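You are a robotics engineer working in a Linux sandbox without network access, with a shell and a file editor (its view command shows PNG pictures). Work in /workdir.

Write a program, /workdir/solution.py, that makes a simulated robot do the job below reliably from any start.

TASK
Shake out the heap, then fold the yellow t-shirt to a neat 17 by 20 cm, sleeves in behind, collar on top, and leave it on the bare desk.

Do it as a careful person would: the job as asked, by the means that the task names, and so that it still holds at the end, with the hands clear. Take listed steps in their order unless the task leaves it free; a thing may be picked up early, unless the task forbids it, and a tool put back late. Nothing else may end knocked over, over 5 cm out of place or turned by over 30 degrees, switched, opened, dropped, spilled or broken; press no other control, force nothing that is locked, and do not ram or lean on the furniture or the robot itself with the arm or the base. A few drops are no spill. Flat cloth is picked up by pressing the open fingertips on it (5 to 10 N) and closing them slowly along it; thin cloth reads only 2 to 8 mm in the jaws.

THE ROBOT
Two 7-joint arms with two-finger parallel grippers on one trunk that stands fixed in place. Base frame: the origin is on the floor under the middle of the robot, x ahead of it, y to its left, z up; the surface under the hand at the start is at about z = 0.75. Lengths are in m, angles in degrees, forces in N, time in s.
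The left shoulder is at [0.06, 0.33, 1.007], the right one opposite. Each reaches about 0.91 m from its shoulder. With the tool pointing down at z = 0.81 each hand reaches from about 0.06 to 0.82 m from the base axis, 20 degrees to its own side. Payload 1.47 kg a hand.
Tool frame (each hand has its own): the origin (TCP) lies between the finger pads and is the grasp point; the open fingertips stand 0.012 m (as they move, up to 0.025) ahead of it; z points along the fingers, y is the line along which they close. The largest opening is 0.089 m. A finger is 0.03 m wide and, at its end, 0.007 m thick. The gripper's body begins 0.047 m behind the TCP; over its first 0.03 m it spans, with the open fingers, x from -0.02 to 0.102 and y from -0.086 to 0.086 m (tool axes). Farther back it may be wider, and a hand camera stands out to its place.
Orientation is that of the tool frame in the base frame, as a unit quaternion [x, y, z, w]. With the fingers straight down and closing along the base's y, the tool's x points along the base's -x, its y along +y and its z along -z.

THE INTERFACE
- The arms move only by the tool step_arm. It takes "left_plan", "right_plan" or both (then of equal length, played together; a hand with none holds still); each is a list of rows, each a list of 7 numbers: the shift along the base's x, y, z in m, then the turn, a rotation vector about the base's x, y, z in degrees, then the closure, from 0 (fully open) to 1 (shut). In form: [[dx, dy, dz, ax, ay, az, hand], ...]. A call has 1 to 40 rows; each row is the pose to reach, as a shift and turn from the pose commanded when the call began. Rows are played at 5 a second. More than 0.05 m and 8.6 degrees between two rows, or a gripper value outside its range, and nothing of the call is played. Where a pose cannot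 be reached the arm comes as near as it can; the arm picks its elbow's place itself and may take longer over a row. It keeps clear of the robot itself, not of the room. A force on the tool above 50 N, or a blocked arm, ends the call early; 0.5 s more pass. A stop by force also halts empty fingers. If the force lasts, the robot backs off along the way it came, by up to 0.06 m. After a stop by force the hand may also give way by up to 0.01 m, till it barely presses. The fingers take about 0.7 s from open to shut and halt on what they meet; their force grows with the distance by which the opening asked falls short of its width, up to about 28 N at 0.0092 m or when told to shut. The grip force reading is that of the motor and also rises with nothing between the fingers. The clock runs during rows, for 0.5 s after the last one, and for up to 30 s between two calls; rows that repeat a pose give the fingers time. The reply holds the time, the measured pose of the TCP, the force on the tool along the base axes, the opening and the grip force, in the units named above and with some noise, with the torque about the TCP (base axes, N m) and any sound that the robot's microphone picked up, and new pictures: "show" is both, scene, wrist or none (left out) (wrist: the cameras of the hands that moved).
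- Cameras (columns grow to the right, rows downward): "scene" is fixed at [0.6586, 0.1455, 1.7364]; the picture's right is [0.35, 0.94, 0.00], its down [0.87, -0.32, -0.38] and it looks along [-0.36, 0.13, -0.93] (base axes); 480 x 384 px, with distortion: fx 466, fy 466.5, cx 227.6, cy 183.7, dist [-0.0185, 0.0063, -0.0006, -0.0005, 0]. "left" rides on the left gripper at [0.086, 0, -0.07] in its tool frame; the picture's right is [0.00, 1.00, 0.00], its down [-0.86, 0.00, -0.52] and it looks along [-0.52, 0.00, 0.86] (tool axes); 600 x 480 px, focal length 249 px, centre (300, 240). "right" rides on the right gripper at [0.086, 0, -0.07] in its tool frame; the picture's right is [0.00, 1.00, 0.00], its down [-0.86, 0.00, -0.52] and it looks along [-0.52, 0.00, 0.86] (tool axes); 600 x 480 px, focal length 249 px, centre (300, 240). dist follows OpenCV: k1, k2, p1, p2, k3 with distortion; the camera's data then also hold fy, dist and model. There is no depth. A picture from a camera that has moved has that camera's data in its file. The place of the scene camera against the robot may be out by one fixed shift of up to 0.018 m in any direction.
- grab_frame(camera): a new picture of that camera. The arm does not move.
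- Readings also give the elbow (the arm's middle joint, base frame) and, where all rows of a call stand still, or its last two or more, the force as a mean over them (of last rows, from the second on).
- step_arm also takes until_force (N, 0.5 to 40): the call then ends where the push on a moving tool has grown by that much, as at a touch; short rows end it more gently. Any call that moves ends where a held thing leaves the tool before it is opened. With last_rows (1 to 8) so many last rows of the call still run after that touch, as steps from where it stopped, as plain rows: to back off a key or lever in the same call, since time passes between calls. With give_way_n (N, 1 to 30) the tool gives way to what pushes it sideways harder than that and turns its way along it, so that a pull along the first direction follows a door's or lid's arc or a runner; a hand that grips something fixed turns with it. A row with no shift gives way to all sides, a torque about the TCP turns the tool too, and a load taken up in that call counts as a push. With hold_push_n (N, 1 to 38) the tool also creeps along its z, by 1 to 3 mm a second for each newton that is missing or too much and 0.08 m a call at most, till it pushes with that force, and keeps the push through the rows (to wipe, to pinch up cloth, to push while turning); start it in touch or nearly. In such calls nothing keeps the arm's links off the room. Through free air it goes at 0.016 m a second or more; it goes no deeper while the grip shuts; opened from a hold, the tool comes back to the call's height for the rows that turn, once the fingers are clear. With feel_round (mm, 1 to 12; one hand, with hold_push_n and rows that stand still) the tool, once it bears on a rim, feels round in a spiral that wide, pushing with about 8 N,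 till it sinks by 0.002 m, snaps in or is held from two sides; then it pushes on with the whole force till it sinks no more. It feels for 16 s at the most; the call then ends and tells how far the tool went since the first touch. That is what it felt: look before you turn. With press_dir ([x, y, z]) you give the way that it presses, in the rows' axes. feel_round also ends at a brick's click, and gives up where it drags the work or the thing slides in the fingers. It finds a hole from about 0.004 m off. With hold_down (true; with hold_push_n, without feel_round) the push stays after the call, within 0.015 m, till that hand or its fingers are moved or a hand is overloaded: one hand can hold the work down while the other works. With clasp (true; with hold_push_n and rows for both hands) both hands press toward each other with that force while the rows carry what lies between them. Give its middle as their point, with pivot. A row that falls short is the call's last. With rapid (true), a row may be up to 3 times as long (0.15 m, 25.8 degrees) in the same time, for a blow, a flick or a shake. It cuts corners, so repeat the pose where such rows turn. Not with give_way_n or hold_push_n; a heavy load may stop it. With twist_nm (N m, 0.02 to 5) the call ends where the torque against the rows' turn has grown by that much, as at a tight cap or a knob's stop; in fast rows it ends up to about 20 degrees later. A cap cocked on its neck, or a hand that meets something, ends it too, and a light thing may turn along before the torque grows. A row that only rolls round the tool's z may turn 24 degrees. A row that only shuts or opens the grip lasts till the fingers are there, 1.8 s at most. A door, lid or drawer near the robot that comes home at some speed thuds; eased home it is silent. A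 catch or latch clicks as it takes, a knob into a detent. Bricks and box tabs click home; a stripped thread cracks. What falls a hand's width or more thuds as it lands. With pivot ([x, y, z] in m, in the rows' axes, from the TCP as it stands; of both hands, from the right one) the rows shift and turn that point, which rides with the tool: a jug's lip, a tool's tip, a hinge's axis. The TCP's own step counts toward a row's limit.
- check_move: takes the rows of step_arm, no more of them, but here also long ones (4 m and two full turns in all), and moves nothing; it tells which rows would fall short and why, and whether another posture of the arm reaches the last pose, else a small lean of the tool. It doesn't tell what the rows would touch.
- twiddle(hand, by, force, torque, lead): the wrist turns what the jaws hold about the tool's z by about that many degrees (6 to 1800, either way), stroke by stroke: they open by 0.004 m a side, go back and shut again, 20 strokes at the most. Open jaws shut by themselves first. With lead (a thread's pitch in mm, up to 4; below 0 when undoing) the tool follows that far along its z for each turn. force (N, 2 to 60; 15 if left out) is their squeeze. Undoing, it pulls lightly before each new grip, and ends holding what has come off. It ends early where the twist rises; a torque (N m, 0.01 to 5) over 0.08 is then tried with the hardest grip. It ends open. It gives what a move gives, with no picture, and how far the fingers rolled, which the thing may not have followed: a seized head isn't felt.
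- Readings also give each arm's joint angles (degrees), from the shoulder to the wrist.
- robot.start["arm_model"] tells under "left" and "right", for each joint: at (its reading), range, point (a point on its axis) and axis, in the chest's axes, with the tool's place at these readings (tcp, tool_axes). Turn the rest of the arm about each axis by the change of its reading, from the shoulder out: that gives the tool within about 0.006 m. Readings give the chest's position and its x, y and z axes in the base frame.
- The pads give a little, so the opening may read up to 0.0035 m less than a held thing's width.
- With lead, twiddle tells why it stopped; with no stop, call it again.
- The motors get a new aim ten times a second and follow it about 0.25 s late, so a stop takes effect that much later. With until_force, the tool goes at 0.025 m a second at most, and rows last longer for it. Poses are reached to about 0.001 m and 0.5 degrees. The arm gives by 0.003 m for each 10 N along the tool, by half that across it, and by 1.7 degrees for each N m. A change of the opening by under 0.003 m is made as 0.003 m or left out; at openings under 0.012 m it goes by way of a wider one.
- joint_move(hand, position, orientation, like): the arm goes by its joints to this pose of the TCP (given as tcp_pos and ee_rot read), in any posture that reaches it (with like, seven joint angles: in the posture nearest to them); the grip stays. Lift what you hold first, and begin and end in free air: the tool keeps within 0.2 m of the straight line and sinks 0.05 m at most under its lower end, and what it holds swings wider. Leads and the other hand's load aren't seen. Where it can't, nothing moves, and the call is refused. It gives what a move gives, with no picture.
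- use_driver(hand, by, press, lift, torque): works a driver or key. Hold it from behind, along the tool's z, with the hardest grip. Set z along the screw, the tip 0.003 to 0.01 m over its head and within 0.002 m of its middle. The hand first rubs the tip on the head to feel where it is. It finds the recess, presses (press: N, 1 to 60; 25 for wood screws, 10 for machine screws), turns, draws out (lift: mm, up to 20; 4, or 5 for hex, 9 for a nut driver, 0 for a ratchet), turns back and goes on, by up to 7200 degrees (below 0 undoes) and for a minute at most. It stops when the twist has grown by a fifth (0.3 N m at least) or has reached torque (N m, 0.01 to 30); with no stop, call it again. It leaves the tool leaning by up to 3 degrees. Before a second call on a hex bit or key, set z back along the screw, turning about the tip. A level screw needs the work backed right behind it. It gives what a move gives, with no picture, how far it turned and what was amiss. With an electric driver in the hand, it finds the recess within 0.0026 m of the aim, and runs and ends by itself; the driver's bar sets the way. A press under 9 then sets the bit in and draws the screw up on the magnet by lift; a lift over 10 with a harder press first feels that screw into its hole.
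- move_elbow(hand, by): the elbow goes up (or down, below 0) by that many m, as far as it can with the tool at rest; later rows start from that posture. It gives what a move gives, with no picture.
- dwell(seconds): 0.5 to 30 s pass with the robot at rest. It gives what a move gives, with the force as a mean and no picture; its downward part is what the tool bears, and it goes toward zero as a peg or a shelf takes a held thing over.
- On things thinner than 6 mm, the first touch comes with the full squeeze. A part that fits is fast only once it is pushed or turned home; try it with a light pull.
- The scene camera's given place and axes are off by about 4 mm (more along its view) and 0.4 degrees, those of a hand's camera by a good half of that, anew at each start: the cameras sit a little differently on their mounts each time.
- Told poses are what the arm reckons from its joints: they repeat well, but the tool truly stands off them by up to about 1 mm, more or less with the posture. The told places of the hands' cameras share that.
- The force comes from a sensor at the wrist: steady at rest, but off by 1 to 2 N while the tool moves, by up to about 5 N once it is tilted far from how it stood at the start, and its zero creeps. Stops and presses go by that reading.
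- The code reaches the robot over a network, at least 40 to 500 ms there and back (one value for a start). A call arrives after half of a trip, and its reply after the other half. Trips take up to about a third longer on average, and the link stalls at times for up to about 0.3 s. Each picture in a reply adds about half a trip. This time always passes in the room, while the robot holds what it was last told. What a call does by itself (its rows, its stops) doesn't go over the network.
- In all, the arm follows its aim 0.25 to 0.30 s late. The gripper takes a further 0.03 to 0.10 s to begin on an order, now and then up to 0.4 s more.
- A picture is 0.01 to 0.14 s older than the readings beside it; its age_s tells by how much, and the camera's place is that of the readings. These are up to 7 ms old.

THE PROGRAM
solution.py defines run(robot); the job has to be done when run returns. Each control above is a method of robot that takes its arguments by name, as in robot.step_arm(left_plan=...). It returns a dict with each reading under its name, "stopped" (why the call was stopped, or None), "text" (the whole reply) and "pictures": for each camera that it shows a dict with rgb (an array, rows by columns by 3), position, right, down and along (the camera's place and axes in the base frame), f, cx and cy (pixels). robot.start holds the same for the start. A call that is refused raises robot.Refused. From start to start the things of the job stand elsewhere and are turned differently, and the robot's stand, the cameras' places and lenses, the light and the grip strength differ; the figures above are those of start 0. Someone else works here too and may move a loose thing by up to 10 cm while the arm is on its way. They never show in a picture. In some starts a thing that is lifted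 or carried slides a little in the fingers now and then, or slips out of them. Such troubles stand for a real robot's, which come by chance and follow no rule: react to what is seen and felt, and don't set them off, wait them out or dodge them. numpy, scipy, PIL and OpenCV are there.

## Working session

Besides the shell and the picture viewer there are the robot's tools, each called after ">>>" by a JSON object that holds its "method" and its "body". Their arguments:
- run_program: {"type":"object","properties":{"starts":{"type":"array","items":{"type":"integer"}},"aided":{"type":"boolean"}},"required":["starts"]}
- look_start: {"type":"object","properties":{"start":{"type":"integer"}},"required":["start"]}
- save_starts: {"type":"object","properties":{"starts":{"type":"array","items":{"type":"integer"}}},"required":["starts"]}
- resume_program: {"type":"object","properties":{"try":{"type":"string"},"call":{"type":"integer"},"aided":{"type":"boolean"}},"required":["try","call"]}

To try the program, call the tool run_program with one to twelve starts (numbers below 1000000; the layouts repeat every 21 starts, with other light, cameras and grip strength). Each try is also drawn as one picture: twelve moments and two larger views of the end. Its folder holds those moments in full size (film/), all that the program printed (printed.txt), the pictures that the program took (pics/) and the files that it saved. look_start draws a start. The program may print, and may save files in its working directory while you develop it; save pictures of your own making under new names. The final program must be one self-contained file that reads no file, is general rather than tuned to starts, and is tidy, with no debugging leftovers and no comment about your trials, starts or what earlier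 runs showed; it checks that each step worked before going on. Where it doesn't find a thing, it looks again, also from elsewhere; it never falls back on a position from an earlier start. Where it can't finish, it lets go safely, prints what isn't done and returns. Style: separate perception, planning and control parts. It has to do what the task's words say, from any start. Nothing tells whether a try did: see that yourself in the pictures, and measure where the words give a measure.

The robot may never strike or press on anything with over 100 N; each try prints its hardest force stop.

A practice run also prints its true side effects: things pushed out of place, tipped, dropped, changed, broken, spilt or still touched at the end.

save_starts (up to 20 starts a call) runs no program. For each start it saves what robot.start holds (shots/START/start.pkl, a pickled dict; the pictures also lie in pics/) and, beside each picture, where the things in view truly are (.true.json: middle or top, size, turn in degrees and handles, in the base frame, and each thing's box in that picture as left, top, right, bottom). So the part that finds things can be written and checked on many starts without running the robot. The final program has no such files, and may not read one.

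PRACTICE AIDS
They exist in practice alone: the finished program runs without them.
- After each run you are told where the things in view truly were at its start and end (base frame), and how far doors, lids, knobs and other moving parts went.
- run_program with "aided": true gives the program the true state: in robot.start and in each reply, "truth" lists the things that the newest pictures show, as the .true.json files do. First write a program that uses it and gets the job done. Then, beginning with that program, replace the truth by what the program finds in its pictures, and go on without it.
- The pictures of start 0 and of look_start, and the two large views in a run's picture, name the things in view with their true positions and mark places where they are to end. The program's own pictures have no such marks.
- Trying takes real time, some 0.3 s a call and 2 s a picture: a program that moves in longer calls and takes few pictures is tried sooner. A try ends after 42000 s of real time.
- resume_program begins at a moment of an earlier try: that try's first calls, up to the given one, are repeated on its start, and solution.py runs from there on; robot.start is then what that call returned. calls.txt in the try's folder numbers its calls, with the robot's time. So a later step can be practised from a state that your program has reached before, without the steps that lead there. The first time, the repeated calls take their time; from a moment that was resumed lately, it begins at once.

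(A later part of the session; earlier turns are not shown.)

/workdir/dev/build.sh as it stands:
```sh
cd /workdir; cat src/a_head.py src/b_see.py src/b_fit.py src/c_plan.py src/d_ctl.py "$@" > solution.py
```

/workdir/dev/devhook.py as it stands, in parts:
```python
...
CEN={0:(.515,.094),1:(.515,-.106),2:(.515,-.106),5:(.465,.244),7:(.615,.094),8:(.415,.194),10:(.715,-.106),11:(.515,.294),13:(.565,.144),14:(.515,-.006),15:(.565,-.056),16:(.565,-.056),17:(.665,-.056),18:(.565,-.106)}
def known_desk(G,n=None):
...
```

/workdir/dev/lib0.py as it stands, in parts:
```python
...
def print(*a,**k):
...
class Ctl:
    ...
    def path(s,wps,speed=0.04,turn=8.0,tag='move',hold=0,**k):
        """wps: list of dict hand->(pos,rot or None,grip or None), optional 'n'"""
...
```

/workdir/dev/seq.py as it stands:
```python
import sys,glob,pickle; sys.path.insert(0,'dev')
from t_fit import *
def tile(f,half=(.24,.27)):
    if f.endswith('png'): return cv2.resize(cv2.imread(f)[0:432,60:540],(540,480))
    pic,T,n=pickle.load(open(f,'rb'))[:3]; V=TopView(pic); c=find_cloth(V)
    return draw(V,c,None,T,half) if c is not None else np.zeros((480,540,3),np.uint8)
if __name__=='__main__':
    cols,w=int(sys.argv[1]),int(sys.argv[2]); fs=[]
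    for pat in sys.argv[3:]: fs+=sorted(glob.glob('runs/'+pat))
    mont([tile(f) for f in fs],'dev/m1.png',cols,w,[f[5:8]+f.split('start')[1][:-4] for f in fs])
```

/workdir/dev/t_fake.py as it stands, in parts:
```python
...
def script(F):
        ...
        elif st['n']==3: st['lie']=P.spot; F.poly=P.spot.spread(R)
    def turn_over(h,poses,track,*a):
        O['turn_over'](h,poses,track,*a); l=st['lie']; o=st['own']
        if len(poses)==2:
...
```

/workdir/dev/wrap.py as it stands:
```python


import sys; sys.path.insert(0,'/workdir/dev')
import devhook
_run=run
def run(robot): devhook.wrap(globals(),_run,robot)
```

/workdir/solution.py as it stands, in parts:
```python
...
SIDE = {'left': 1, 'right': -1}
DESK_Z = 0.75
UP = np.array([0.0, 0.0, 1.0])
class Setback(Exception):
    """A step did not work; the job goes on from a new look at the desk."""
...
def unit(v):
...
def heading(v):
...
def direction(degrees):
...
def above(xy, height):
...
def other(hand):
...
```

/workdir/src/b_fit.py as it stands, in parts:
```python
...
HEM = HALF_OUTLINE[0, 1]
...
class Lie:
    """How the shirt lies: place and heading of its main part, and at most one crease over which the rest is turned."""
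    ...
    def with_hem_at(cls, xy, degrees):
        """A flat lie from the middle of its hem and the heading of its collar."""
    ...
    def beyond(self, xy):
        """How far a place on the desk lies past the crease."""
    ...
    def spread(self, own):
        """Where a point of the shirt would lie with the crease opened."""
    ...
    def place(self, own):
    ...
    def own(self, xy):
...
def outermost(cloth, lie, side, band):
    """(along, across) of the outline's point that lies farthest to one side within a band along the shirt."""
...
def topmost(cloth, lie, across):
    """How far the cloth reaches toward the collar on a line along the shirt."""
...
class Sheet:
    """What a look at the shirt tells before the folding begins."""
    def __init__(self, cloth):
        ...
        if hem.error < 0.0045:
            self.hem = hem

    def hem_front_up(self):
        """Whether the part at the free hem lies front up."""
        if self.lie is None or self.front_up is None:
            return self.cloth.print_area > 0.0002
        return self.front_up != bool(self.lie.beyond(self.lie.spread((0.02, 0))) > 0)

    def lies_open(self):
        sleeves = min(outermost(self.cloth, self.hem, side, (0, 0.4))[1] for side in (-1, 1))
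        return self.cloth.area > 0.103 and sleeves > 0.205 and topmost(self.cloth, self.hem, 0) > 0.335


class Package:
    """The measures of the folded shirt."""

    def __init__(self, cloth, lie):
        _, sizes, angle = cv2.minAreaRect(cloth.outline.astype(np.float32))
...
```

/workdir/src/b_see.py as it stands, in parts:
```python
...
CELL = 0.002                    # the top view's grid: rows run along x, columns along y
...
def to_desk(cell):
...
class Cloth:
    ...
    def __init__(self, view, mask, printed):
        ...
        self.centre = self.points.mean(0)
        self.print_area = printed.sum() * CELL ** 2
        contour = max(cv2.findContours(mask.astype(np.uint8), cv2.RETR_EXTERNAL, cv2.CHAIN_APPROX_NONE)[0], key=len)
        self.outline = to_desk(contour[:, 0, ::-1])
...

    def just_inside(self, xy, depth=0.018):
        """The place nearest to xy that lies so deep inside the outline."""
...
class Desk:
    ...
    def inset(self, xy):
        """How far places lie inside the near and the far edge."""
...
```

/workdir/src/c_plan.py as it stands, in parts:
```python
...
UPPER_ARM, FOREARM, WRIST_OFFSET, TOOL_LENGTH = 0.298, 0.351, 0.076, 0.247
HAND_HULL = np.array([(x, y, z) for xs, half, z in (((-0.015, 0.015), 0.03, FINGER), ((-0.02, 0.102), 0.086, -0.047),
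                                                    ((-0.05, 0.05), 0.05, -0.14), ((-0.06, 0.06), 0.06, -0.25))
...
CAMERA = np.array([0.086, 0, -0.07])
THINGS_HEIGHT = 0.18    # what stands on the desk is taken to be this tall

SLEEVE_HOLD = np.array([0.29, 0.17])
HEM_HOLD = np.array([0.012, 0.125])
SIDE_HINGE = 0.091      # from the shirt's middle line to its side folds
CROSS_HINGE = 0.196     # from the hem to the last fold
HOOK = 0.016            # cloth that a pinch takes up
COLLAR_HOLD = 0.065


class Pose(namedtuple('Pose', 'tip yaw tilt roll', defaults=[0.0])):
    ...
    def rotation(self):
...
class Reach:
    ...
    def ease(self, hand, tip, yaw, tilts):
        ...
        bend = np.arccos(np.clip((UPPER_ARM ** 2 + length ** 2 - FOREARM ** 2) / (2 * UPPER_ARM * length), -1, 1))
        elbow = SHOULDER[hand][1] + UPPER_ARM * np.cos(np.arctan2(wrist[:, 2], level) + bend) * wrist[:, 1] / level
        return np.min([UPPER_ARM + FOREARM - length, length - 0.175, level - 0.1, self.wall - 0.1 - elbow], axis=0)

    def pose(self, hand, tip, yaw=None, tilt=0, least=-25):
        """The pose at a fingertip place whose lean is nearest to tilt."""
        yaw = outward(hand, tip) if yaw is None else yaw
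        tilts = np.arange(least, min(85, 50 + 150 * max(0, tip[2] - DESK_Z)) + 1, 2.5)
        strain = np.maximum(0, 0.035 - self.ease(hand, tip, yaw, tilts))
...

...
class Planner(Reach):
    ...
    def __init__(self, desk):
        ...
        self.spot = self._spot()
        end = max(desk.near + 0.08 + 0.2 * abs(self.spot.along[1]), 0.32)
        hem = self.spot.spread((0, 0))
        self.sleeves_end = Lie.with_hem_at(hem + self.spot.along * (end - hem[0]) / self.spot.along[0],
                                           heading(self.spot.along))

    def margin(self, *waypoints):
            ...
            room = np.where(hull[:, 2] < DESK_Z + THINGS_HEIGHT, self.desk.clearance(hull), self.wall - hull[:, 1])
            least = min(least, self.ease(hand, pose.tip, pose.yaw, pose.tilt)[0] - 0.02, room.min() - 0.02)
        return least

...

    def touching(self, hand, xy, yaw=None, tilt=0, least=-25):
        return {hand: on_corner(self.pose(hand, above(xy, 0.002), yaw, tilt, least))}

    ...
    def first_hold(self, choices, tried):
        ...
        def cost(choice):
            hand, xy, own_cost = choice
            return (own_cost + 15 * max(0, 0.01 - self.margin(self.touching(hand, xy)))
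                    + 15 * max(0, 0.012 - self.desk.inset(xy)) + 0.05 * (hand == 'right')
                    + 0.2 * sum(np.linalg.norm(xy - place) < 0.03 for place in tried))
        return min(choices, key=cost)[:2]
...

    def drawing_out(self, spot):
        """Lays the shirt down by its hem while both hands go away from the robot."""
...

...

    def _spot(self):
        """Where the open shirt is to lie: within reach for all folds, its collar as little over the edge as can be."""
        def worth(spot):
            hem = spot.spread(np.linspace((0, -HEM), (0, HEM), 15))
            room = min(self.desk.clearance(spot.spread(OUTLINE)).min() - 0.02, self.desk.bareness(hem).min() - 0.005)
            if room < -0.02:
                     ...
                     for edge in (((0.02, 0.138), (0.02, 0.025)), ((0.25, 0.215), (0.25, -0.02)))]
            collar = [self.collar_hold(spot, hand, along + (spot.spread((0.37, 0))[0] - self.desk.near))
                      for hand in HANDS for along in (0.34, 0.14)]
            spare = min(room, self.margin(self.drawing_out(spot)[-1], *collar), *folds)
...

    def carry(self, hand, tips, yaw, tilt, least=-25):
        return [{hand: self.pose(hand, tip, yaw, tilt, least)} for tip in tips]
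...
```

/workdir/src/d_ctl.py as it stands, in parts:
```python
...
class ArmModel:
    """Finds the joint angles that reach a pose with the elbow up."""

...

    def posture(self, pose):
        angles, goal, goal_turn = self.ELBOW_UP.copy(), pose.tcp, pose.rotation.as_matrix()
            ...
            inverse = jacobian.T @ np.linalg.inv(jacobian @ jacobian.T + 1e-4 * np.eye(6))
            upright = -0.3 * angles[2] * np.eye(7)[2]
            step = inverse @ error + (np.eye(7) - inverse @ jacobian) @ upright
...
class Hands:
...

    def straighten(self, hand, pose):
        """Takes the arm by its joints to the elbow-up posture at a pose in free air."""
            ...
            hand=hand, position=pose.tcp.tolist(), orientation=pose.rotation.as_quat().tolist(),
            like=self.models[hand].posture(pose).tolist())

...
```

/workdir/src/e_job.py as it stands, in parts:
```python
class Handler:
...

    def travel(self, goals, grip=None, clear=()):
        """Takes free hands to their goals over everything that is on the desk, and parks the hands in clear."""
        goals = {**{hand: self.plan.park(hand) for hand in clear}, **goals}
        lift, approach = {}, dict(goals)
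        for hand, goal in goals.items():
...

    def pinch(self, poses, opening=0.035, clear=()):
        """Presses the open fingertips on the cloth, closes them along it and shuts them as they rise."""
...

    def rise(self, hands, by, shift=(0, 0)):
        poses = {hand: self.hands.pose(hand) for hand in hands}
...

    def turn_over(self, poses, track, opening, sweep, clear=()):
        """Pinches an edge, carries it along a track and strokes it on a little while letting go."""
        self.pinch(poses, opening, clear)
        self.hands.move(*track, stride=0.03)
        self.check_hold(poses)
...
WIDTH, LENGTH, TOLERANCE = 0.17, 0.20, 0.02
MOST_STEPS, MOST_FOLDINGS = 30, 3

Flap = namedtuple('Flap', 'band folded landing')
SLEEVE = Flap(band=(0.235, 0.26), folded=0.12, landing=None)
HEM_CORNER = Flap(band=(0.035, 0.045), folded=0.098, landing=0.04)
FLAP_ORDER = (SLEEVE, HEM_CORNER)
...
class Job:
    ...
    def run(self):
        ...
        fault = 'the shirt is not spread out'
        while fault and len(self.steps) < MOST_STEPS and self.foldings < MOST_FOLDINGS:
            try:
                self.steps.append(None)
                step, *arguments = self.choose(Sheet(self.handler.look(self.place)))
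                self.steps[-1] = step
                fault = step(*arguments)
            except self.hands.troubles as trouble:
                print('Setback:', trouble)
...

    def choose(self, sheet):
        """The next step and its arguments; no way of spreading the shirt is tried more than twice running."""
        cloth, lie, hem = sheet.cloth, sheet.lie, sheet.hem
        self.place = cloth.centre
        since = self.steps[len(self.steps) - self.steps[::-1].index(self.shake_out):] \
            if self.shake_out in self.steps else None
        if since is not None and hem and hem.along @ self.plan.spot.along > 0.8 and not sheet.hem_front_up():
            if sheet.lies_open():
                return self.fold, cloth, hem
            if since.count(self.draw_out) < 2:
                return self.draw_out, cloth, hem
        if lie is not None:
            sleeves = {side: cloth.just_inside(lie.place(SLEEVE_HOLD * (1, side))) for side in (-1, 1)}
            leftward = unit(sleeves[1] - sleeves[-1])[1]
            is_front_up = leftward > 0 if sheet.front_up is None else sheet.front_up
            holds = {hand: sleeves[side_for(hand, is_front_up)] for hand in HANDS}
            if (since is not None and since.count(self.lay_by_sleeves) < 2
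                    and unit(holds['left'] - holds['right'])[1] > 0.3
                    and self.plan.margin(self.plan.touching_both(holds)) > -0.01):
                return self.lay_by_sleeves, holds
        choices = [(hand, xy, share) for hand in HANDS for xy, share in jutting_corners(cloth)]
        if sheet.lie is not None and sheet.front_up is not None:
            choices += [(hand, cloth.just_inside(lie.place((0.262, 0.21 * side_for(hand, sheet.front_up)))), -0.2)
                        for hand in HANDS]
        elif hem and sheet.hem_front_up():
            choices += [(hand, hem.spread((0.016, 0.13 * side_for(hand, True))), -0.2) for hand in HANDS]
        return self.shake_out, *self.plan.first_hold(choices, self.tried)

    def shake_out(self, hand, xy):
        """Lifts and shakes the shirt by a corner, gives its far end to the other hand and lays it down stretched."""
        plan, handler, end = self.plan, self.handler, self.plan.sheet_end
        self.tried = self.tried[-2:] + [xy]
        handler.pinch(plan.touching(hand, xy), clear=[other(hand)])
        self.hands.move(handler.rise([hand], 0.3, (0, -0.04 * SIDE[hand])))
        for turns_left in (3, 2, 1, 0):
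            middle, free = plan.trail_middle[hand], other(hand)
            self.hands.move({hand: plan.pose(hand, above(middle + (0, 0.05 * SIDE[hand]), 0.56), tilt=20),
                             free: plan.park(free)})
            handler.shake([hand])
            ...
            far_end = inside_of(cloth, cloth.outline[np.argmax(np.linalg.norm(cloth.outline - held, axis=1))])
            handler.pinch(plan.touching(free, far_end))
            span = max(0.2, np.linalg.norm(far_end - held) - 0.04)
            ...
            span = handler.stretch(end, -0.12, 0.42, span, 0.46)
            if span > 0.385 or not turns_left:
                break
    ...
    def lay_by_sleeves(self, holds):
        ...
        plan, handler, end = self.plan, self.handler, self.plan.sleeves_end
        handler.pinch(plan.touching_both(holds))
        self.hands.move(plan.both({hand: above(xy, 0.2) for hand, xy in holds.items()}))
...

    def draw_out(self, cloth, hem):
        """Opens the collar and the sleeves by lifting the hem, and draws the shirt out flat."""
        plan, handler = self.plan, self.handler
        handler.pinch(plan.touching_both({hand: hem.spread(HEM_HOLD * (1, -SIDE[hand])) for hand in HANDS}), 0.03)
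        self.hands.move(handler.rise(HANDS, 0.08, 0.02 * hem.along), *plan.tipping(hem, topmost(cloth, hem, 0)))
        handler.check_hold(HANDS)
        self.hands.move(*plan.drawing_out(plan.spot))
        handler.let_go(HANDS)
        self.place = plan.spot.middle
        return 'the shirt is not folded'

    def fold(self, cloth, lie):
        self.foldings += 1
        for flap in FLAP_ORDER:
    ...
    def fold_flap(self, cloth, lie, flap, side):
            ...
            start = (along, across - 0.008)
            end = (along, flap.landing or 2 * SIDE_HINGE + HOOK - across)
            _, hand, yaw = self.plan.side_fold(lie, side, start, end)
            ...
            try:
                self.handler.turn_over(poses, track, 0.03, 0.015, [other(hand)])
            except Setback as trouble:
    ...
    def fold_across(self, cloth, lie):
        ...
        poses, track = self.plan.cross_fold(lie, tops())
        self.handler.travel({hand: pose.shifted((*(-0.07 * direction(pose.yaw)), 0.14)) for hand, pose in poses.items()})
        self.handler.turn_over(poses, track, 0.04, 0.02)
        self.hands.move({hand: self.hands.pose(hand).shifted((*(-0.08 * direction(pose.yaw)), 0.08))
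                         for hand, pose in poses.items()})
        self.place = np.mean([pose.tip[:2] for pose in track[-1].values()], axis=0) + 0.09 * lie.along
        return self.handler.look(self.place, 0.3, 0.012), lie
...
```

```bash
cd /workdir; python3 - <<'E'
def sub(p,pairs):
    s=open(p).read()
    for a,b in pairs:
        assert s.count(a)==1,(p,a,s.count(a))
        s=s.replace(a,b)
    open(p,'w').write(s)
def between(p,a,b,new):
    s=open(p).read(); i=s.index(a); j=s.index(b,i); open(p,'w').write(s[:i]+new+s[j:])

sub('src/b_see.py',[("        self.print_area = printed.sum() * CELL ** 2\n","        self.print_points = to_desk(np.argwhere(printed))\n        self.print_area = printed.sum() * CELL ** 2\n")])
between('src/b_fit.py','    def hem_front_up(self):','class Package','''    def hem_front_up(self):
        """Whether the part at the free hem lies front up."""
        if self.lie is not None and self.front_up is not None:
            return self.front_up != bool(self.lie.beyond(self.lie.spread((0.02, 0))) > 0)
        return (self.hem.own(self.cloth.print_points)[:, 0] < 0.23).sum() * CELL ** 2 > 0.0002

    def lies_open(self):
        """Whether neither the collar nor a shoulder is turned over, and neither sleeve is tucked under the body."""
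        sleeves = min(outermost(self.cloth, self.hem, side, (0.2, 0.4))[1] for side in (-1, 1))
        tops = [topmost(self.cloth, self.hem, side * across) - least for side in (-1, 1)
                for across, least in ((0, 0.35), (0.045, 0.358), (0.1, 0.333))]
        return self.cloth.area > 0.103 and sleeves > 0.17 and min(tops) > 0


''')
p='src/c_plan.py'
sub(p,[("""        elbow = SHOULDER[hand][1] + UPPER_ARM * np.cos(np.arctan2(wrist[:, 2], level) + bend) * wrist[:, 1] / level
""","""        ahead = UPPER_ARM * np.cos(np.arctan2(wrist[:, 2], level) + bend)
        elbow = SHOULDER[hand][1] + ahead * np.sin(np.arctan2(wrist[:, 1], wrist[:, 0]) - SHOULDER_LAG * (ahead < 0))
"""),
("HAND_HULL =","SHOULDER_LAG = np.radians(25)   # how far the upper arm may point beside the hand\nHAND_HULL ="),
("def pose(self, hand, tip, yaw=None, tilt=0, least=-25):","def pose(self, hand, tip, yaw=None, tilt=0, limits=ANY_TILT):"),
("tilts = np.arange(least, min(85, 50 + 150 * max(0, tip[2] - DESK_Z)) + 1, 2.5)","tilts = np.arange(limits[0], min(limits[1], 50 + 150 * max(0, tip[2] - DESK_Z)) + 1, 2.5)"),
("THINGS_HEIGHT =","ANY_TILT = (-25, 85)\nNEAREST = 0.2           # the fingertips stay this far ahead of the robot's middle\nTHINGS_HEIGHT ="),
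("COLLAR_HOLD = 0.065\n","COLLAR_HOLD = 0.065\nCOLLAR_TILTS = {'left': (-20, 0), 'right': (25, 85)}    # keep two hands apart that both face left\n"),
("""    def touching(self, hand, xy, yaw=None, tilt=0, least=-25):
        return {hand: on_corner(self.pose(hand, above(xy, 0.002), yaw, tilt, least))}""","""    def touching(self, hand, xy, yaw=None, limits=ANY_TILT):
        return {hand: on_corner(self.pose(hand, above(xy, 0.002), yaw, 0, limits))}"""),
("""            least = min(least, self.ease(hand, pose.tip, pose.yaw, pose.tilt)[0] - 0.02, room.min() - 0.02)
""","""            wrist = pose.tcp - pose.rotation.apply([0, 0, TOOL_LENGTH])
            forearm = wrist + np.outer([0, 0.06, 0.12], unit(SHOULDER[hand] - wrist))
            gap = np.hypot(np.maximum(0, self.desk.clearance(forearm)),
                           np.maximum(0, forearm[:, 2] - DESK_Z - THINGS_HEIGHT))
            least = min(least, self.ease(hand, pose.tip, pose.yaw, pose.tilt)[0] - 0.02, room.min() - 0.02,
                        gap.min() - 0.085, pose.tip[0] - NEAREST)
"""),
("""        end = max(desk.near + 0.08 + 0.2 * abs(self.spot.along[1]), 0.32)
        hem = self.spot.spread((0, 0))
        self.sleeves_end = Lie.with_hem_at(hem + self.spot.along * (end - hem[0]) / self.spot.along[0],
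                                           heading(self.spot.along))
""","        self.sleeves_end = self._sleeves_end()\n"),
("""            return (own_cost + 15 * max(0, 0.01 - self.margin(self.touching(hand, xy)))
""","""            return (own_cost + 15 * max(0, 0.01 - self.margin(self.touching(hand, xy)))
                    + 0.8 * np.linalg.norm(xy - self.sheet_end.spread((0, 0)))
"""),
])
between(p,'    def drawing_out(self, spot):','    def _spot(self):','''    def _sleeves_end(self):
        def worth(end):
            hems = [self.touching_both({hand: end.spread((-back, -SIDE[hand] * HEM_HOLD[1])) for hand in HANDS})
                    for back in (0.23, 0.27)]
            spare = self._worth(self.laying(end, SLEEVE_HOLD[0], 2 * SLEEVE_HOLD[1]) + hems,
                                [end.spread((-0.28, side * HEM)) for side in (-1, 1)])
            return (min(spare, 0.015) - 0.05 * abs(self.spot.own(end.middle)[1])
                    + 0.1 * self.desk.inset(end.spread((0, 0))))
        return max((Lie.with_hem_at((self.desk.near + inset, y), 180)
                    for y in self.lanes if abs(y - self.spot.middle[1]) < 0.09 for inset in (0.05, 0.08)), key=worth)

    def by_hem(self, lie, stations):
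        return [self.pair(lie, along, height, 2 * HEM_HOLD[1] + 0.005) for along, height in stations]

    def drawing_out(self, spot):
        """Lays the shirt down by its hem while both hands go away from the robot."""
        return self.by_hem(spot, ((0.192, 0.19), (0.072, 0.05), (HEM_HOLD[0], 0.012)))

    def tipping(self, hem, length):
        """Lifts the hem past the upright, so that a flap of the collar falls open, and stands it up again."""
        crease = min(length, 0.27)
        aside = np.clip(hem.own(self.spot.spread((crease, 0)))[1], -0.08, 0.08)
        draw = max(0, NEAREST + 0.04 - hem.spread((crease + 0.09, 0))[0])
        lane = Lie.with_hem_at(hem.spread((-draw, aside)), heading(hem.along))
        stations = [(0.03 - crease, 0.07), (-0.14, 0.21), (0, 0.26)] + 3 * [(0.09, 0.235)] + [(0, 0.265)]
        return self.by_hem(lane, [(crease + past, height) for past, height in stations])

    def hanging(self):
        """Lifts the shirt clear of the desk by its hem, and sets its collar down where that is to lie."""
        nearest = min(0.33, self.spot.spread((0, 0))[0] - NEAREST - 0.04)
        return self.by_hem(self.spot, [(0.14, 0.2), (0.25, 0.43)] + 3 * [(nearest, 0.42)] + [(nearest - 0.02, 0.32)])

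''')
sub(p,[("""            collar = [self.collar_hold(spot, hand, along + (spot.spread((0.37, 0))[0] - self.desk.near))
                      for hand in HANDS for along in (0.34, 0.14)]""","""            collar = [self.collar_hold(spot, hand, along + (spot.spread((0.37, 0))[0] - self.desk.near))
                      for hand in HANDS for along in (0.34, 0.15)]""")])
s=open(p).read(); i=s.index('    def carry(self')
open(p,'w').write(s[:i]+'''    def carry(self, hand, tips, yaw, tilt, limits=ANY_TILT):
        return [{hand: self.pose(hand, tip, yaw, tilt, limits)} for tip in tips]

    def collar_hold(self, lie, hand, along):
        """One of two hands at the shoulders of the narrow shirt, with its jaws closing along it."""
        return self.touching(hand, lie.spread((along, -SIDE[hand] * COLLAR_HOLD)), heading(-lie.across),
                             COLLAR_TILTS[hand])

    def cross_fold(self, lie, tops):
        """(pinch poses, track) that draw the shirt within easy reach and turn its collar end onto the hem."""
        def plan(draw):
            poses, tracks = {}, []
            for hand in HANDS:
                poses.update(self.collar_hold(lie, hand, tops[hand] - 0.013))
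                start = poses[hand].tip + np.r_[draw * lie.along, 0.006]
                end = start[:2] - lie.along * (2 * (tops[hand] - CROSS_HINGE) - 0.013 - HOOK)
                taut = start + np.r_[-0.058 * lie.along, 0.12]
                tips = [poses[hand].tip + 0.012 * UP, taut, *arc(start, end, 0.035)[3:]]
                tracks.append(self.carry(hand, tips, poses[hand].yaw, poses[hand].tilt, COLLAR_TILTS[hand]))
            return poses, [{**left, **right} for left, right in zip(*tracks)]

        def worth(draw):
            corners = lie.spread([(draw + along, across) for along in (0, 0.21) for across in (-0.09, 0, 0.09)])
            track = plan(draw)[1]
            return min(self.margin(track[1], track[-1]), self.desk.inset(corners).min() - 0.015,
                       self.desk.bareness(corners).min() - 0.02, 0.012) - 0.01 * draw
        return plan(max(np.arange(0.02, 0.22, 0.01), key=worth))
''')
sub('src/d_ctl.py',[("    def posture(self, pose):","    def posture(self, pose, twist):"),("upright = -0.3 * angles[2] * np.eye(7)[2]","upright = 0.3 * (np.radians(twist) - angles[2]) * np.eye(7)[2]"),
("    def straighten(self, hand, pose):","    def straighten(self, hand, pose, twist=0):"),("posture(pose).tolist()","posture(pose, twist).tolist()"),
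('"""Finds the joint angles that reach a pose with the elbow up."""','"""Finds the joint angles that reach a pose with the elbow up and a given twist of the upper arm."""')])
p='src/e_job.py'
sub(p,[("""        goals = {**{hand: self.plan.park(hand) for hand in clear}, **goals}
""","""        if 'left' in clear:
            self.park_left()
        goals = {**{hand: self.plan.park(hand) for hand in clear}, **goals}
"""),
("    def travel(self, goals",'''    def park_left(self):
        """The left arm is drawn back by its joints, which keeps its elbow turned away from the wall."""
        here, park = self.hands.pose('left'), self.plan.park('left')
        if np.linalg.norm(here.tip - park.tip) > 0.02:
            if here.height < 0.22:
                self.hands.move(self.rise(['left'], 0.24 - here.height))
            self.hands.straighten('left', park, 12)

    def travel(self, goals'''),
("def turn_over(self, poses, track, opening, sweep, clear=()):","def turn_over(self, poses, inward, track, opening, sweep, clear=()):"),
("        self.pinch(poses, opening, clear)\n","        self.pinch(poses, inward, opening, clear)\n"),
("handler.pinch(plan.touching(hand, xy), clear=[other(hand)])","handler.pinch(plan.touching(hand, xy), self.place, clear=[other(hand)])"),
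("handler.pinch(plan.touching(free, far_end))","handler.pinch(plan.touching(free, far_end), held)"),
("handler.pinch(plan.touching_both(holds))","handler.pinch(plan.touching_both(holds), self.place)"),
("""            self.hands.move({hand: plan.pose(hand, above(middle + (0, 0.05 * SIDE[hand]), 0.56), tilt=20),
""","""            if free == 'left':
                handler.park_left()
            self.hands.move({hand: plan.pose(hand, above(middle + (0, 0.05 * SIDE[hand]), 0.56), tilt=20),
"""),
("for turns_left in (3, 2, 1, 0):","for turns_left in (2, 1, 0):"),("span > 0.385","span > 0.36"),
("self.handler.turn_over(poses, track, 0.03, 0.015, [other(hand)])","self.handler.turn_over(poses, end, track, 0.03, 0.015, [other(hand)])"),
("end = (along, flap.landing or 2 * SIDE_HINGE + HOOK - across)","end = (along + flap.slant, flap.landing or 2 * SIDE_HINGE + HOOK - across)"),
("""Flap = namedtuple('Flap', 'band folded landing')
SLEEVE = Flap(band=(0.235, 0.26), folded=0.12, landing=None)
HEM_CORNER = Flap(band=(0.035, 0.045), folded=0.098, landing=0.04)""","""Flap = namedtuple('Flap', 'band folded landing slant')
SLEEVE = Flap(band=(0.235, 0.26), folded=0.12, landing=None, slant=0.02)
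HEM_CORNER = Flap(band=(0.05, 0.06), folded=0.098, landing=0.045, slant=0)"""),
("""        self.handler.travel({hand: pose.shifted((*(-0.07 * direction(pose.yaw)), 0.14)) for hand, pose in poses.items()})
        self.handler.turn_over(poses, track, 0.04, 0.02)
        self.hands.move({hand: self.hands.pose(hand).shifted((*(-0.08 * direction(pose.yaw)), 0.08))
                         for hand, pose in poses.items()})
""","""        apart = {hand: np.r_[-0.07 * SIDE[hand] * lie.across, 0.11] for hand in HANDS}
        self.handler.travel({hand: pose.shifted(apart[hand]) for hand, pose in poses.items()})
        self.handler.turn_over(poses, lie.middle, track, 0.04, 0.02)
        self.hands.move({hand: self.hands.pose(hand).shifted(apart[hand]) for hand in HANDS})
"""),
])
sub('src/c_plan.py',[("SIDE_HINGE = 0.091","SIDE_HINGE = 0.087")])
between(p,'    def pinch(self','    def rise(self','''    def pinch(self, poses, inward, opening=0.035, clear=()):
        """Presses the open fingertips on the cloth and closes them along it; one that gets none tries farther in."""
        wide, narrow = closure(opening), closure(0.013)
        for _ in range(3):
            self.travel({hand: pose.shifted(0.025 * UP) for hand, pose in poses.items()}, wide, clear)
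            for hand, pose in poses.items():
                if not self.hands.move({hand: pose.shifted(-0.01 * UP)}, until_force=3, stride=0.014):
                    raise Setback('the fingers felt no desk')
            self.hands.step({hand: [[0] * 6 + [grip] for grip in ((wide + narrow) / 2, narrow)] for hand in poses},
                            hold_push_n=7)
            self.hands.step({hand: [[0, 0, rise, 0, 0, 0, SHUT] for rise in (0.004, 0.005)] for hand in poses})
            poses = {hand: pose.shifted(np.r_[0.007 * unit(inward - pose.tip[:2]), 0])
                     for hand, pose in poses.items() if not self.hands.holds(hand)}
            if not poses:
                return
            clear = ()
        raise Setback('the fingers got no hold of the cloth')

''')
between(p,'    def choose(self','    def shake_out(self','''    def choose(self, sheet):
        """The next step and its arguments; no way of spreading the shirt is tried more than twice running."""
        cloth, lie, hem = sheet.cloth, sheet.lie, sheet.hem
        self.place = cloth.centre
        if not self.steps:
            return self.shake_out, *self.plan.first_hold(self.corners(sheet), self.tried)
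        if hem and hem.along @ self.plan.spot.along > 0.8 and not sheet.hem_front_up():
            if sheet.lies_open() and self.plan.suits(hem):
                return self.fold, cloth, hem
            if self.steps[-2:] != 2 * [self.draw_out] and self.plan.margin(self.plan.hem_holds(hem)) > -0.015:
                return self.draw_out, cloth, hem
        if lie is not None and self.steps.count(self.lay_by_sleeves) < 2:
            sleeves = {side: cloth.just_inside(lie.place(SLEEVE_HOLD * (1, side))) for side in (-1, 1)}
            is_front_up = unit(sleeves[1] - sleeves[-1])[1] > 0 if sheet.front_up is None else sheet.front_up
            holds = {hand: sleeves[side_for(hand, is_front_up)] for hand in HANDS}
            if (unit(holds['left'] - holds['right'])[1] > 0.3
                    and self.plan.margin(self.plan.touching_both(holds)) > -0.015):
                return self.lay_by_sleeves, holds
        return self.shake_out, *self.plan.first_hold(self.corners(sheet), self.tried)

    @staticmethod
    def corners(sheet):
        """(hand, place, cost) for picking the shirt up; cheap are those that will lay it on its front."""
        cloth, lie = sheet.cloth, sheet.lie
        choices = [(hand, xy, share) for hand in HANDS for xy, share in jutting_corners(cloth)]
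        if lie is not None and sheet.front_up is not None:
            choices += [(hand, cloth.just_inside(lie.place((0.262, 0.21 * side_for(hand, sheet.front_up)))), -0.4)
                        for hand in HANDS]
        if sheet.hem:
            choices += [(hand, sheet.hem.spread((0.016, 0.13 * side_for(hand, sheet.hem_front_up()))), -0.45)
                        for hand in HANDS]
        return choices

''')
between(p,'    def draw_out(self','    def fold(self','''    def draw_out(self, cloth, hem):
        """Opens the collar and the sleeves by lifting the hem, and draws the shirt out flat."""
        plan, handler = self.plan, self.handler
        handler.pinch(plan.hem_holds(hem), hem.middle, 0.03)
        tip = (self.steps[-2] != self.draw_out) == TIP_FIRST
        self.hands.move(handler.rise(HANDS, 0.04), *plan.tipping(hem, topmost(cloth, hem, 0)) if tip else plan.hanging())
        handler.check_hold(HANDS)
        self.hands.move(*plan.drawing_out(plan.spot))
        handler.let_go(HANDS)
        self.place = plan.spot.middle
        return 'the shirt is not folded'

''')
sub(p,[("MOST_STEPS, MOST_FOLDINGS = 30, 3","MOST_STEPS, MOST_FOLDINGS = 30, 3\nTIP_FIRST = True"),
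("""        while fault and len(self.steps) < MOST_STEPS and self.foldings < MOST_FOLDINGS:
            try:
                self.steps.append(None)
                step, *arguments = self.choose(Sheet(self.handler.look(self.place)))
                self.steps[-1] = step
                fault = step(*arguments)
""","""        for _ in range(MOST_STEPS):
            if not fault or self.foldings == MOST_FOLDINGS:
                break
            try:
                step, *arguments = self.choose(Sheet(self.handler.look(self.place)))
                self.steps = [step] if step == self.shake_out else self.steps + [step]
                fault = step(*arguments)
""")])
sub('src/b_fit.py',[("""            self.hem = hem
""","""            self.hem = hem
            if self.lie is not None and self.front_up is None and self.lie.along @ hem.along > 0.9:
                self.front_up = self.hem_front_up() or None
""")])
sub('src/c_plan.py',[("    def by_hem(self, lie, stations):",'''    def hem_holds(self, hem):
        return self.touching_both({hand: hem.spread(HEM_HOLD * (1, -SIDE[hand])) for hand in HANDS})

    def suits(self, lie):
        """Whether an open shirt lies near enough to its spot to be folded there."""
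        return np.linalg.norm(lie.middle - self.spot.middle) < 0.06 and lie.along @ self.spot.along > 0.97

    def by_hem(self, lie, stations):''')])
E
cat > dev/t_plan.py <<'E'
import sys,time; sys.path[:0]=['.','dev']
import solution as S; from solution import *; from devhook import known_desk,CEN
for n in (0,1,3,5,7,8,10,11,13,14,15,17,18):
    D=known_desk(vars(S),n); t=time.time(); P=Planner(D); t=time.time()-t; o=np.array([D.near,D.left-.64]); r=lambda x:np.round(np.array(x)*100).astype(int)
    sp=P.spot; e2=P.sleeves_end; hem=Lie.with_hem_at(e2.spread((-0.265,0)),heading(e2.along))
    m=[P.margin(*P.trail(h)) for h in HANDS]+[P.margin(*P.laying(P.sheet_end,.26,.44)),P.margin(*P.laying(e2,.29,.34)),P.margin(P.hem_holds(hem)),P.margin(*P.tipping(hem,.27)),P.margin(*P.hanging()),P.margin(*P.drawing_out(sp)),P.margin(P.hem_holds(sp))]
    F=[P.side_fold(sp,s,*e) for e in (((0.05, 0.138), (0.05, 0.04)), ((0.25, 0.215), (0.27, -0.03))) for s in (-1,1)]
    lack=max(0,0.024-D.inset(sp.spread((.375,0)))); pk=Lie([*(sp.middle-sp.along*lack),sp.numbers[2]]); po,tr=P.cross_fold(pk,{h:.375 for h in HANDS})
    print(n,'%.1fs'%t,'v',r([P.trail_middle[h][1]-o[1] for h in HANDS]+[P.sheet_end.middle[1]-o[1]]),'e2',r(e2.spread((0,0))-o),'hem',r(sp.spread((0,0))-o),round(heading(-sp.along)),np.round(np.array(m)*1e3).astype(int),*[f'{h[0]}{a*1e3:.0f}/{y:.0f}' for a,h,y in F],'draw',r(5.8e-2+(tr[1]['left'].tip-po['left'].tip)[:2]@sp.along),round(P.margin(po,*tr)*1e3),*[int(tr[i][h].tilt) for i in (0,-1) for h in HANDS])
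D=known_desk(vars(S),5); P=Planner(D)
E
sh dev/build.sh src/e_job.py dev/wrap.py; python3 dev/t_plan.py; grep -B3 -m1 "leant" runs/018_start530/log.txt | cut -c1-300
```

```text
0 0.8s v [20 24 18] e2 [ 5 16] hem [38 20] 0 [17 14 15 18 17 18 17 16 12] l137/0 l38/0 l74/0 l37/0 draw 7 13 -17 25 -15 30
1 0.7s v [18 30 22] e2 [ 8 20] hem [38 20] 0 [20 18 18 15 51 21 16 40 40] l112/-0 l31/-0 l88/-0 l37/-0 draw 4 36 0 25 0 25
3 1.1s v [20 32 20] e2 [ 5 24] hem [37 26] 0 [15 16 16 23  8 17 17 15  4] l14/-0 r11/-0 l38/-0 l36/-0 draw 9 15 0 25 0 42
5 0.8s v [16 28 16] e2 [ 5 24] hem [35 21] -9 [44 15 20 16  8 15 16 10  6] l137/-9 l45/-9 l21/-9 l13/-9 draw 12 7 0 30 0 55
7 0.7s v [18 28 20] e2 [ 8 20] hem [38 20] 0 [15 16 18 16  8 19 22 13  4] l38/-0 l25/-0 l113/-0 l37/-0 draw 15 19 0 25 0 40
8 0.7s v [20 28 16] e2 [ 5 16] hem [37 22] 0 [38 15 16 19 16 15 19 10  3] l181/0 l50/0 l10/15 l16/0 draw 8 7 -20 25 -20 35
10 1.0s v [18 30 16] e2 [ 8 20] hem [37 25] 0 [21 13 16 15  7 18 17 11  0] l7/-3 l8/-15 l64/0 l26/0 draw 15 14 0 25 0 50
11 0.9s v [20 24 14] e2 [ 5 16] hem [36 16] -2 [ 26  15  16  15  -3   6  19 -10 -17] l96/-2 l2/-1 l68/-2 l65/-2 draw 16 5 0 27 0 55
13 0.8s v [18 26 20] e2 [ 8 22] hem [36 22] 0 [19 15 23 16  7 17 18 10  8] l89/0 l56/0 l99/0 l54/0 draw 15 18 0 25 0 42
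14 0.8s v [20 28 22] e2 [ 8 22] hem [43 30] 0 [17 15 18 20 21 20 20 17  5] l84/0 l68/0 l19/0 l61/0 draw 7 15 0 25 0 42
15 0.7s v [18 28 22] e2 [ 5 26] hem [39 29] 0 [16 15 15 17 19 19 17 20  8] l83/0 l43/0 l29/0 l64/0 draw 5 15 0 25 0 42
17 1.1s v [18 28 14] e2 [ 8 28] hem [37 26] 0 [18 16 14 18 11 18 17 16 10] l16/0 l10/-21 l60/0 l55/0 draw 13 16 0 25 0 45
18 0.9s v [20 30 22] e2 [ 8 28] hem [39 29] 0 [23 18 22 15 11 15 17 19 10] l72/0 l20/0 l23/0 l65/0 draw 2 15 0 25 0 45
#90 [3117] t=204.1 pinch/travel/move l:[0.6005, 0.5741, 0.8017] F[0.3, -0.2, 0.2] w0.0297 g0.1 q[-34, 35, 11, 97, -9, 48, 6] r:[0.6011, 0.319, 0.8062] F[0.3, 0.3, 1.2] w0.0305 g0.0 q[38, 72, 20, 54, -50, 10, 32]
#91 [3130] t=206.3 draw_out/pinch/move l:[0.6, 0.5745, 0.7776] F[0.5, -0.1, 1.6] w0.0297 g0.3 q[-34, 38, 11, 97, -9, 46, 6]
#92 [3146] t=207.9 draw_out/pinch/move r:[0.5998, 0.3181, 0.7922] F[0.4, -0.1, 0.1] w0.0305 g0.0 q[38, 74, 19, 53, -50, 10, 32]
   TEXT ['the right forearm leant on something, up to 21 N', 'stopped in row 2 (right hand): the arm was blocked; the commanded pose is now the measured one']
```

```bash
cd /workdir; python3 - <<'E'
def sub(p,pairs):
    s=open(p).read()
    for a,b in pairs:
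        assert s.count(a)==1,(p,a,s.count(a))
        s=s.replace(a,b)
    open(p,'w').write(s)
sub('src/c_plan.py',[("""            least = min(least, self.ease(hand, pose.tip, pose.yaw, pose.tilt)[0] - 0.02, room.min() - 0.02,
                        gap.min() - 0.085, pose.tip[0] - NEAREST)
""","""            room = min(room.min() - 0.02, gap.min() - 0.085, pose.tip[0] - NEAREST)
            least = min(least, self.ease(hand, pose.tip, pose.yaw, pose.tilt)[0] - 0.02, room, 3 * room)
"""),
("self.desk.bareness(hem).min() - 0.005)","self.desk.bareness(hem).min() - 0.005,\n                       self.desk.inset(hem).min() - 0.035)")])
sub('src/e_job.py',[("self.plan.margin(self.plan.hem_holds(hem)) > -0.015","self.plan.margin(self.plan.hem_holds(hem)) > -0.022"),("touching_both(holds)) > -0.015","touching_both(holds)) > -0.022")])
sub('dev/t_fake.py',[("def turn_over(h,poses,track,*a):\n        O['turn_over'](h,poses,track,*a)","def turn_over(h,poses,inw,track,*a):\n        O['turn_over'](h,poses,inw,track,*a)")])
E
cat > dev/variants.py <<'E'
LIMIT=300
def setup(G,n,run):
    G['MOST_FOLDINGS']=1; F=G['Flap']; S=G['SLEEVE']
    G['TIP_FIRST']=(n//21)%2==0
    return run
def resumed(G,job,run): pass
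E
sh dev/build.sh src/e_job.py dev/wrap.py; python3 dev/t_plan.py | cut -d' ' -f1,6-40 | sed -n '4p;8p;10p'; python3 dev/t_fake.py 0 3 11 8
```

```text
5 16] e2 [ 5 24] hem [34 21] -5 [44 15 20 16  8 15 15 10  7] l159/-5 l41/-5 l18/-5 l12/-16 draw 13 -20 0 25 0 47
11 14] e2 [ 5 18] hem [34 17] -9 [26 15 16 15 -1 15 16 -8  5] l100/-9 l13/0 l58/-9 l19/-9 draw 15 1 0 35 0 55
14 22] e2 [ 8 22] hem [40 30] 0 [17 15 18 20 21 20 16 20  6] l96/0 l101/0 l19/0 l69/0 draw 4 13 -17 25 -15 42

    r=f(**kw); s.n+=1; s._see(r)
  File "/workdir/dev/fake.py", line 33, in step_arm
    s._set(h,p0+a[i],Q[i]*R0,R[i-1,6]); e=s._q(h)
                                          ~~~~^^^
  File "/workdir/dev/fake.py", line 19, in _q
    q=s.M[h].posture(P); t=s.M[h].forward(np.radians(q))[0]; s.r[h+'_joint angles']=list(q); return np.linalg.norm(t-P.tcp)
TypeError: ArmModel.posture() missing 1 required positional argument: 'twist'


    r=f(**kw); s.n+=1; s._see(r)
  File "/workdir/dev/fake.py", line 33, in step_arm
    s._set(h,p0+a[i],Q[i]*R0,R[i-1,6]); e=s._q(h)
                                          ~~~~^^^
  File "/workdir/dev/fake.py", line 19, in _q
    q=s.M[h].posture(P); t=s.M[h].forward(np.radians(q))[0]; s.r[h+'_joint angles']=list(q); return np.linalg.norm(t-P.tcp)
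TypeError: ArmModel.posture() missing 1 required positional argument: 'twist'


    r=f(**kw); s.n+=1; s._see(r)
  File "/workdir/dev/fake.py", line 33, in step_arm
    s._set(h,p0+a[i],Q[i]*R0,R[i-1,6]); e=s._q(h)
                                          ~~~~^^^
  File "/workdir/dev/fake.py", line 19, in _q
    q=s.M[h].posture(P); t=s.M[h].forward(np.radians(q))[0]; s.r[h+'_joint angles']=list(q); return np.linalg.norm(t-P.tcp)
TypeError: ArmModel.posture() missing 1 required positional argument: 'twist'


    r=f(**kw); s.n+=1; s._see(r)
  File "/workdir/dev/fake.py", line 33, in step_arm
    s._set(h,p0+a[i],Q[i]*R0,R[i-1,6]); e=s._q(h)
                                          ~~~~^^^
  File "/workdir/dev/fake.py", line 19, in _q
    q=s.M[h].posture(P); t=s.M[h].forward(np.radians(q))[0]; s.r[h+'_joint angles']=list(q); return np.linalg.norm(t-P.tcp)
TypeError: ArmModel.posture() missing 1 required positional argument: 'twist'

EXC TypeError: ArmModel.posture() missing 1 required positional argument: 'twist'
0 sim 0 cpu 0 []
EXC TypeError: ArmModel.posture() missing 1 required positional argument: 'twist'
3 sim 0 cpu 0 []
EXC TypeError: ArmModel.posture() missing 1 required positional argument: 'twist'
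11 sim 0 cpu 0 []
EXC TypeError: ArmModel.posture() missing 1 required positional argument: 'twist'
8 sim 0 cpu 0 []
```

```bash
cd /workdir; sed -i 's/posture(P)/posture(P,0)/' dev/fake.py; python3 - <<'E'
p='src/c_plan.py'; s=open(p).read()
a="""                taut = start + np.r_[-0.058 * lie.along, 0.12]
"""
b="""                slack = np.clip(NEAREST + 0.025 - start[0], 0.058, 0.1)
                taut = start + np.r_[-slack * lie.along, 0.03 + 1.55 * slack]
"""
assert a in s; open(p,'w').write(s.replace(a,b))
E
sh dev/build.sh src/e_job.py dev/wrap.py; python3 dev/t_plan.py | grep -o "^[0-9]* \|draw.*" | tr '\n' ' '; python3 dev/t_fake.py 0 3 11 8 2>&1 | tail -20
```

```text
0  draw 7 13 -17 25 -15 30 1  draw 4 37 0 25 0 25 3  draw 9 15 0 25 0 42 5  draw 12 15 0 25 0 45 7  draw 15 15 0 25 0 37 8  draw 6 14 -20 25 -20 32 10  draw 15 14 0 25 0 50 11  draw 15 1 0 35 0 55 13  draw 15 18 0 25 0 42 14  draw 4 13 -17 25 -15 42 15  draw 5 15 0 25 0 42 17  draw 13 16 0 25 0 45 18  draw 2 15 0 25 0 47 shake_out lay_by_sleeves draw_out fold fold_flap fold_flap fold_flap fold_flap fold_across 
shake_out lay_by_sleeves draw_out fold fold_flap fold_flap fold_flap fold_flap fold_across 
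shake_out lay_by_sleeves draw_out fold fold_flap fold_flap fold_flap fold_flap fold_across 
shake_out lay_by_sleeves draw_out fold fold_flap fold_flap fold_flap fold_flap fold_across 
Folded to 17.0 by 19.4 cm.
Done: the shirt lies folded on the desk.
0 sim 228 cpu 8 []
Folded to 17.2 by 19.4 cm.
Done: the shirt lies folded on the desk.
3 sim 241 cpu 9 []
Folded to 17.0 by 19.6 cm.
Done: the shirt lies folded on the desk.
11 sim 242 cpu 9 []
Folded to 17.0 by 19.4 cm.
Done: the shirt lies folded on the desk.
8 sim 242 cpu 9 []
```

>>> {"method": "resume_program", "body": {"try": "018_start536", "call": 128, "aided": true}}

```text
start 536: the program ran to its end; ended at 418 s after 62 calls; force stops 0; side effects: none; picture: runs/020_start536/film.png
truly, at the start (base frame, m): bare desk top [0.515, 0.294, 0.75], turned -90.0 degrees; yellow t-shirt middle [0.434, 0.712, 0.784], its own corners (two of the hem, then the upper outer ends) [[0.35, 0.654, 0.753], [0.439, 0.677, 0.751], [0.52, 0.663, 0.754], [0.374, 0.794, 0.751]], the middle of its top edge [0.513, 0.778, 0.761], 23% lying open; white box middle [0.713, 0.05, 0.825], turned -93.0 degrees; blue towel middle [0.437, -0.212, 0.771], its own corners [[0.443, -0.167, 0.753], [0.511, -0.279, 0.753], [0.442, -0.33, 0.758], [0.334, -0.127, 0.754]], 29% lying open
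truly, at the end (base frame, m): bare desk top [0.515, 0.294, 0.75], turned -90.0 degrees; yellow t-shirt middle [0.444, 0.467, 0.764], its own corners (two of the hem, then the upper outer ends) [[0.469, 0.508, 0.76], [0.487, 0.459, 0.761], [0.496, 0.377, 0.752], [0.473, 0.44, 0.759]], the middle of its top edge [0.545, 0.451, 0.752], 30% lying open; blue towel middle [0.437, -0.212, 0.771], its own corners [[0.443, -0.167, 0.753], [0.511, -0.279, 0.753], [0.442, -0.33, 0.758], [0.334, -0.127, 0.754]], 29% lying open
Folded to 20.2 by 20.7 cm.
Not done: the folded shirt is not a neat 17 by 20 cm.
```

```bash
cd /workdir; python3 dev/story.py 020; python3 dev/grid.py 020 310 all F,X; grep -A22 "STEP fold_across" runs/020_start536/log.txt | grep -v grab | cut -c1-270 | tail -12
```

```text
536 L11 V20 [1:a119 l4.9 h2.9 B] FOLD@293  edges -78/78 -85/83 -87/87 -86/86 -83/85 -90/88 -88/86 X@365  {'length': 0.207, 'width': 0.202, 'fullness': 0.854, 'front_up': 1.0} !Folded to 20.2 by 20.7 cm. !Not done: the folded shirt is not a neat 17 by 20 cm.
#48 [362] t=388.5 turn_over/pinch/move r:[0.3253, 0.3864, 0.7819] F[0.1, -0.4, 2.3] w0.0399 g0.0 q[57, 59, 16, 69, -5, 30, -24]
#49 [377] t=390.5 fold_across/turn_over/pinch l:[0.3162, 0.5155, 0.7786] F[1.6, 0.8, 6.2] w0.0124 g0.7 q[-58, -6, 24, 161, 5, 24, 50] r:[0.3261, 0.3875, 0.7821] F[0.1, -1.8, 6.6] w0.0128 g0.8 q[58, 59, 16, 68, -5, 31, -23]
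#50 [392] t=392.3 fold_across/turn_over/pinch l:[0.3147, 0.5152, 0.7808] F[0.5, 0.5, 0.8] w0.0004 g0.0 q[-58, -6, 24, 161, 5, 25, 50] r:[0.325, 0.3871, 0.7837] F[0.4, -0.1, 2.2] w0.0036 g24.8 q[58, 59, 16, 68, -5, 31, -23]
#51 [402] t=393.5 pinch/travel/move l:[0.3217, 0.5117, 0.8011] F[0.2, 0.9, 0.5] w0.0397 g0.1 q[-56, -10, 23, 159, 8, 30, 50]
#52 [419] t=395.6 turn_over/pinch/move l:[0.322, 0.5122, 0.7782] F[0.2, 0.2, 2.6] w0.0397 g0.1 q[-57, -5, 24, 160, 5, 25, 52]
#53 [440] t=397.6 fold_across/turn_over/pinch l:[0.3237, 0.5128, 0.7791] F[2.4, 1.0, 6.8] w0.0141 g3.1 q[-58, -5, 24, 160, 4, 25, 53]
#54 [458] t=399.4 fold_across/turn_over/pinch l:[0.3213, 0.5117, 0.7813] F[1.1, 0.4, 2.5] w0.0061 g14.9 q[-57, -6, 24, 160, 5, 26, 52]
#55 [520] t=404.9 fold_across/turn_over/move l:[0.4913, 0.5147, 0.8086] F[0.2, 0.5, 0.4] w0.0053 g24.7 q[-50, 16, 27, 128, -12, 38, 76] r:[0.4819, 0.3786, 0.7996] F[0.1, -0.6, 1.4] w0.0036 g24.9 q[34, 74, 42, 62, 6, 13, -61]
#56 [538] t=406.9 turn_over/let_go/move l:[0.4913, 0.5147, 0.8087] F[0.6, 0.9, 0.3] w0.0225 g0.1 q[-50, 16, 27, 128, -12, 38, 76] r:[0.483, 0.3776, 0.799] F[-0.2, -0.4, 1.1] w0.0216 g0.1 q[33, 74, 42, 62, 6, 14, -62]
#57 [549] t=408.7 turn_over/let_go/move l:[0.5114, 0.5153, 0.8782] F[0.7, 0.8, 0.3] w0.0225 g0.1 q[-50, 11, 28, 121, -6, 50, 72] r:[0.5028, 0.378, 0.8682] F[-0.1, -0.5, 0.8] w0.0216 g0.0 q[31, 70, 44, 60, 6, 19, -60]
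#58 [552] t=410.4 fold/fold_across/move l:[0.5103, 0.586, 0.988] F[0.6, 0.7, -0.1] w0.0225 g0.1 q[-53, 9, 25, 103, -4, 68, 63] r:[0.5029, 0.3072, 0.9783] F[-0.3, -0.4, 0.8] w0.0216 g0.0 q[16, 50, 50, 81, 9, 21, -59]
#59 [554] t=414.9 view/travel/move l:[0.3463, 0.4549, 1.0744] F[0.7, 0.8, 0.2] w0.0888 g0.1 q[-40, -41, 9, 136, 12, 76, -35] r:[0.3456, -0.3599, 1.1031] F[-0.5, 0.4, 0.3] w0.0888 g0.0 q[-32, -48, 15, 134, 15, 83, -22]
```

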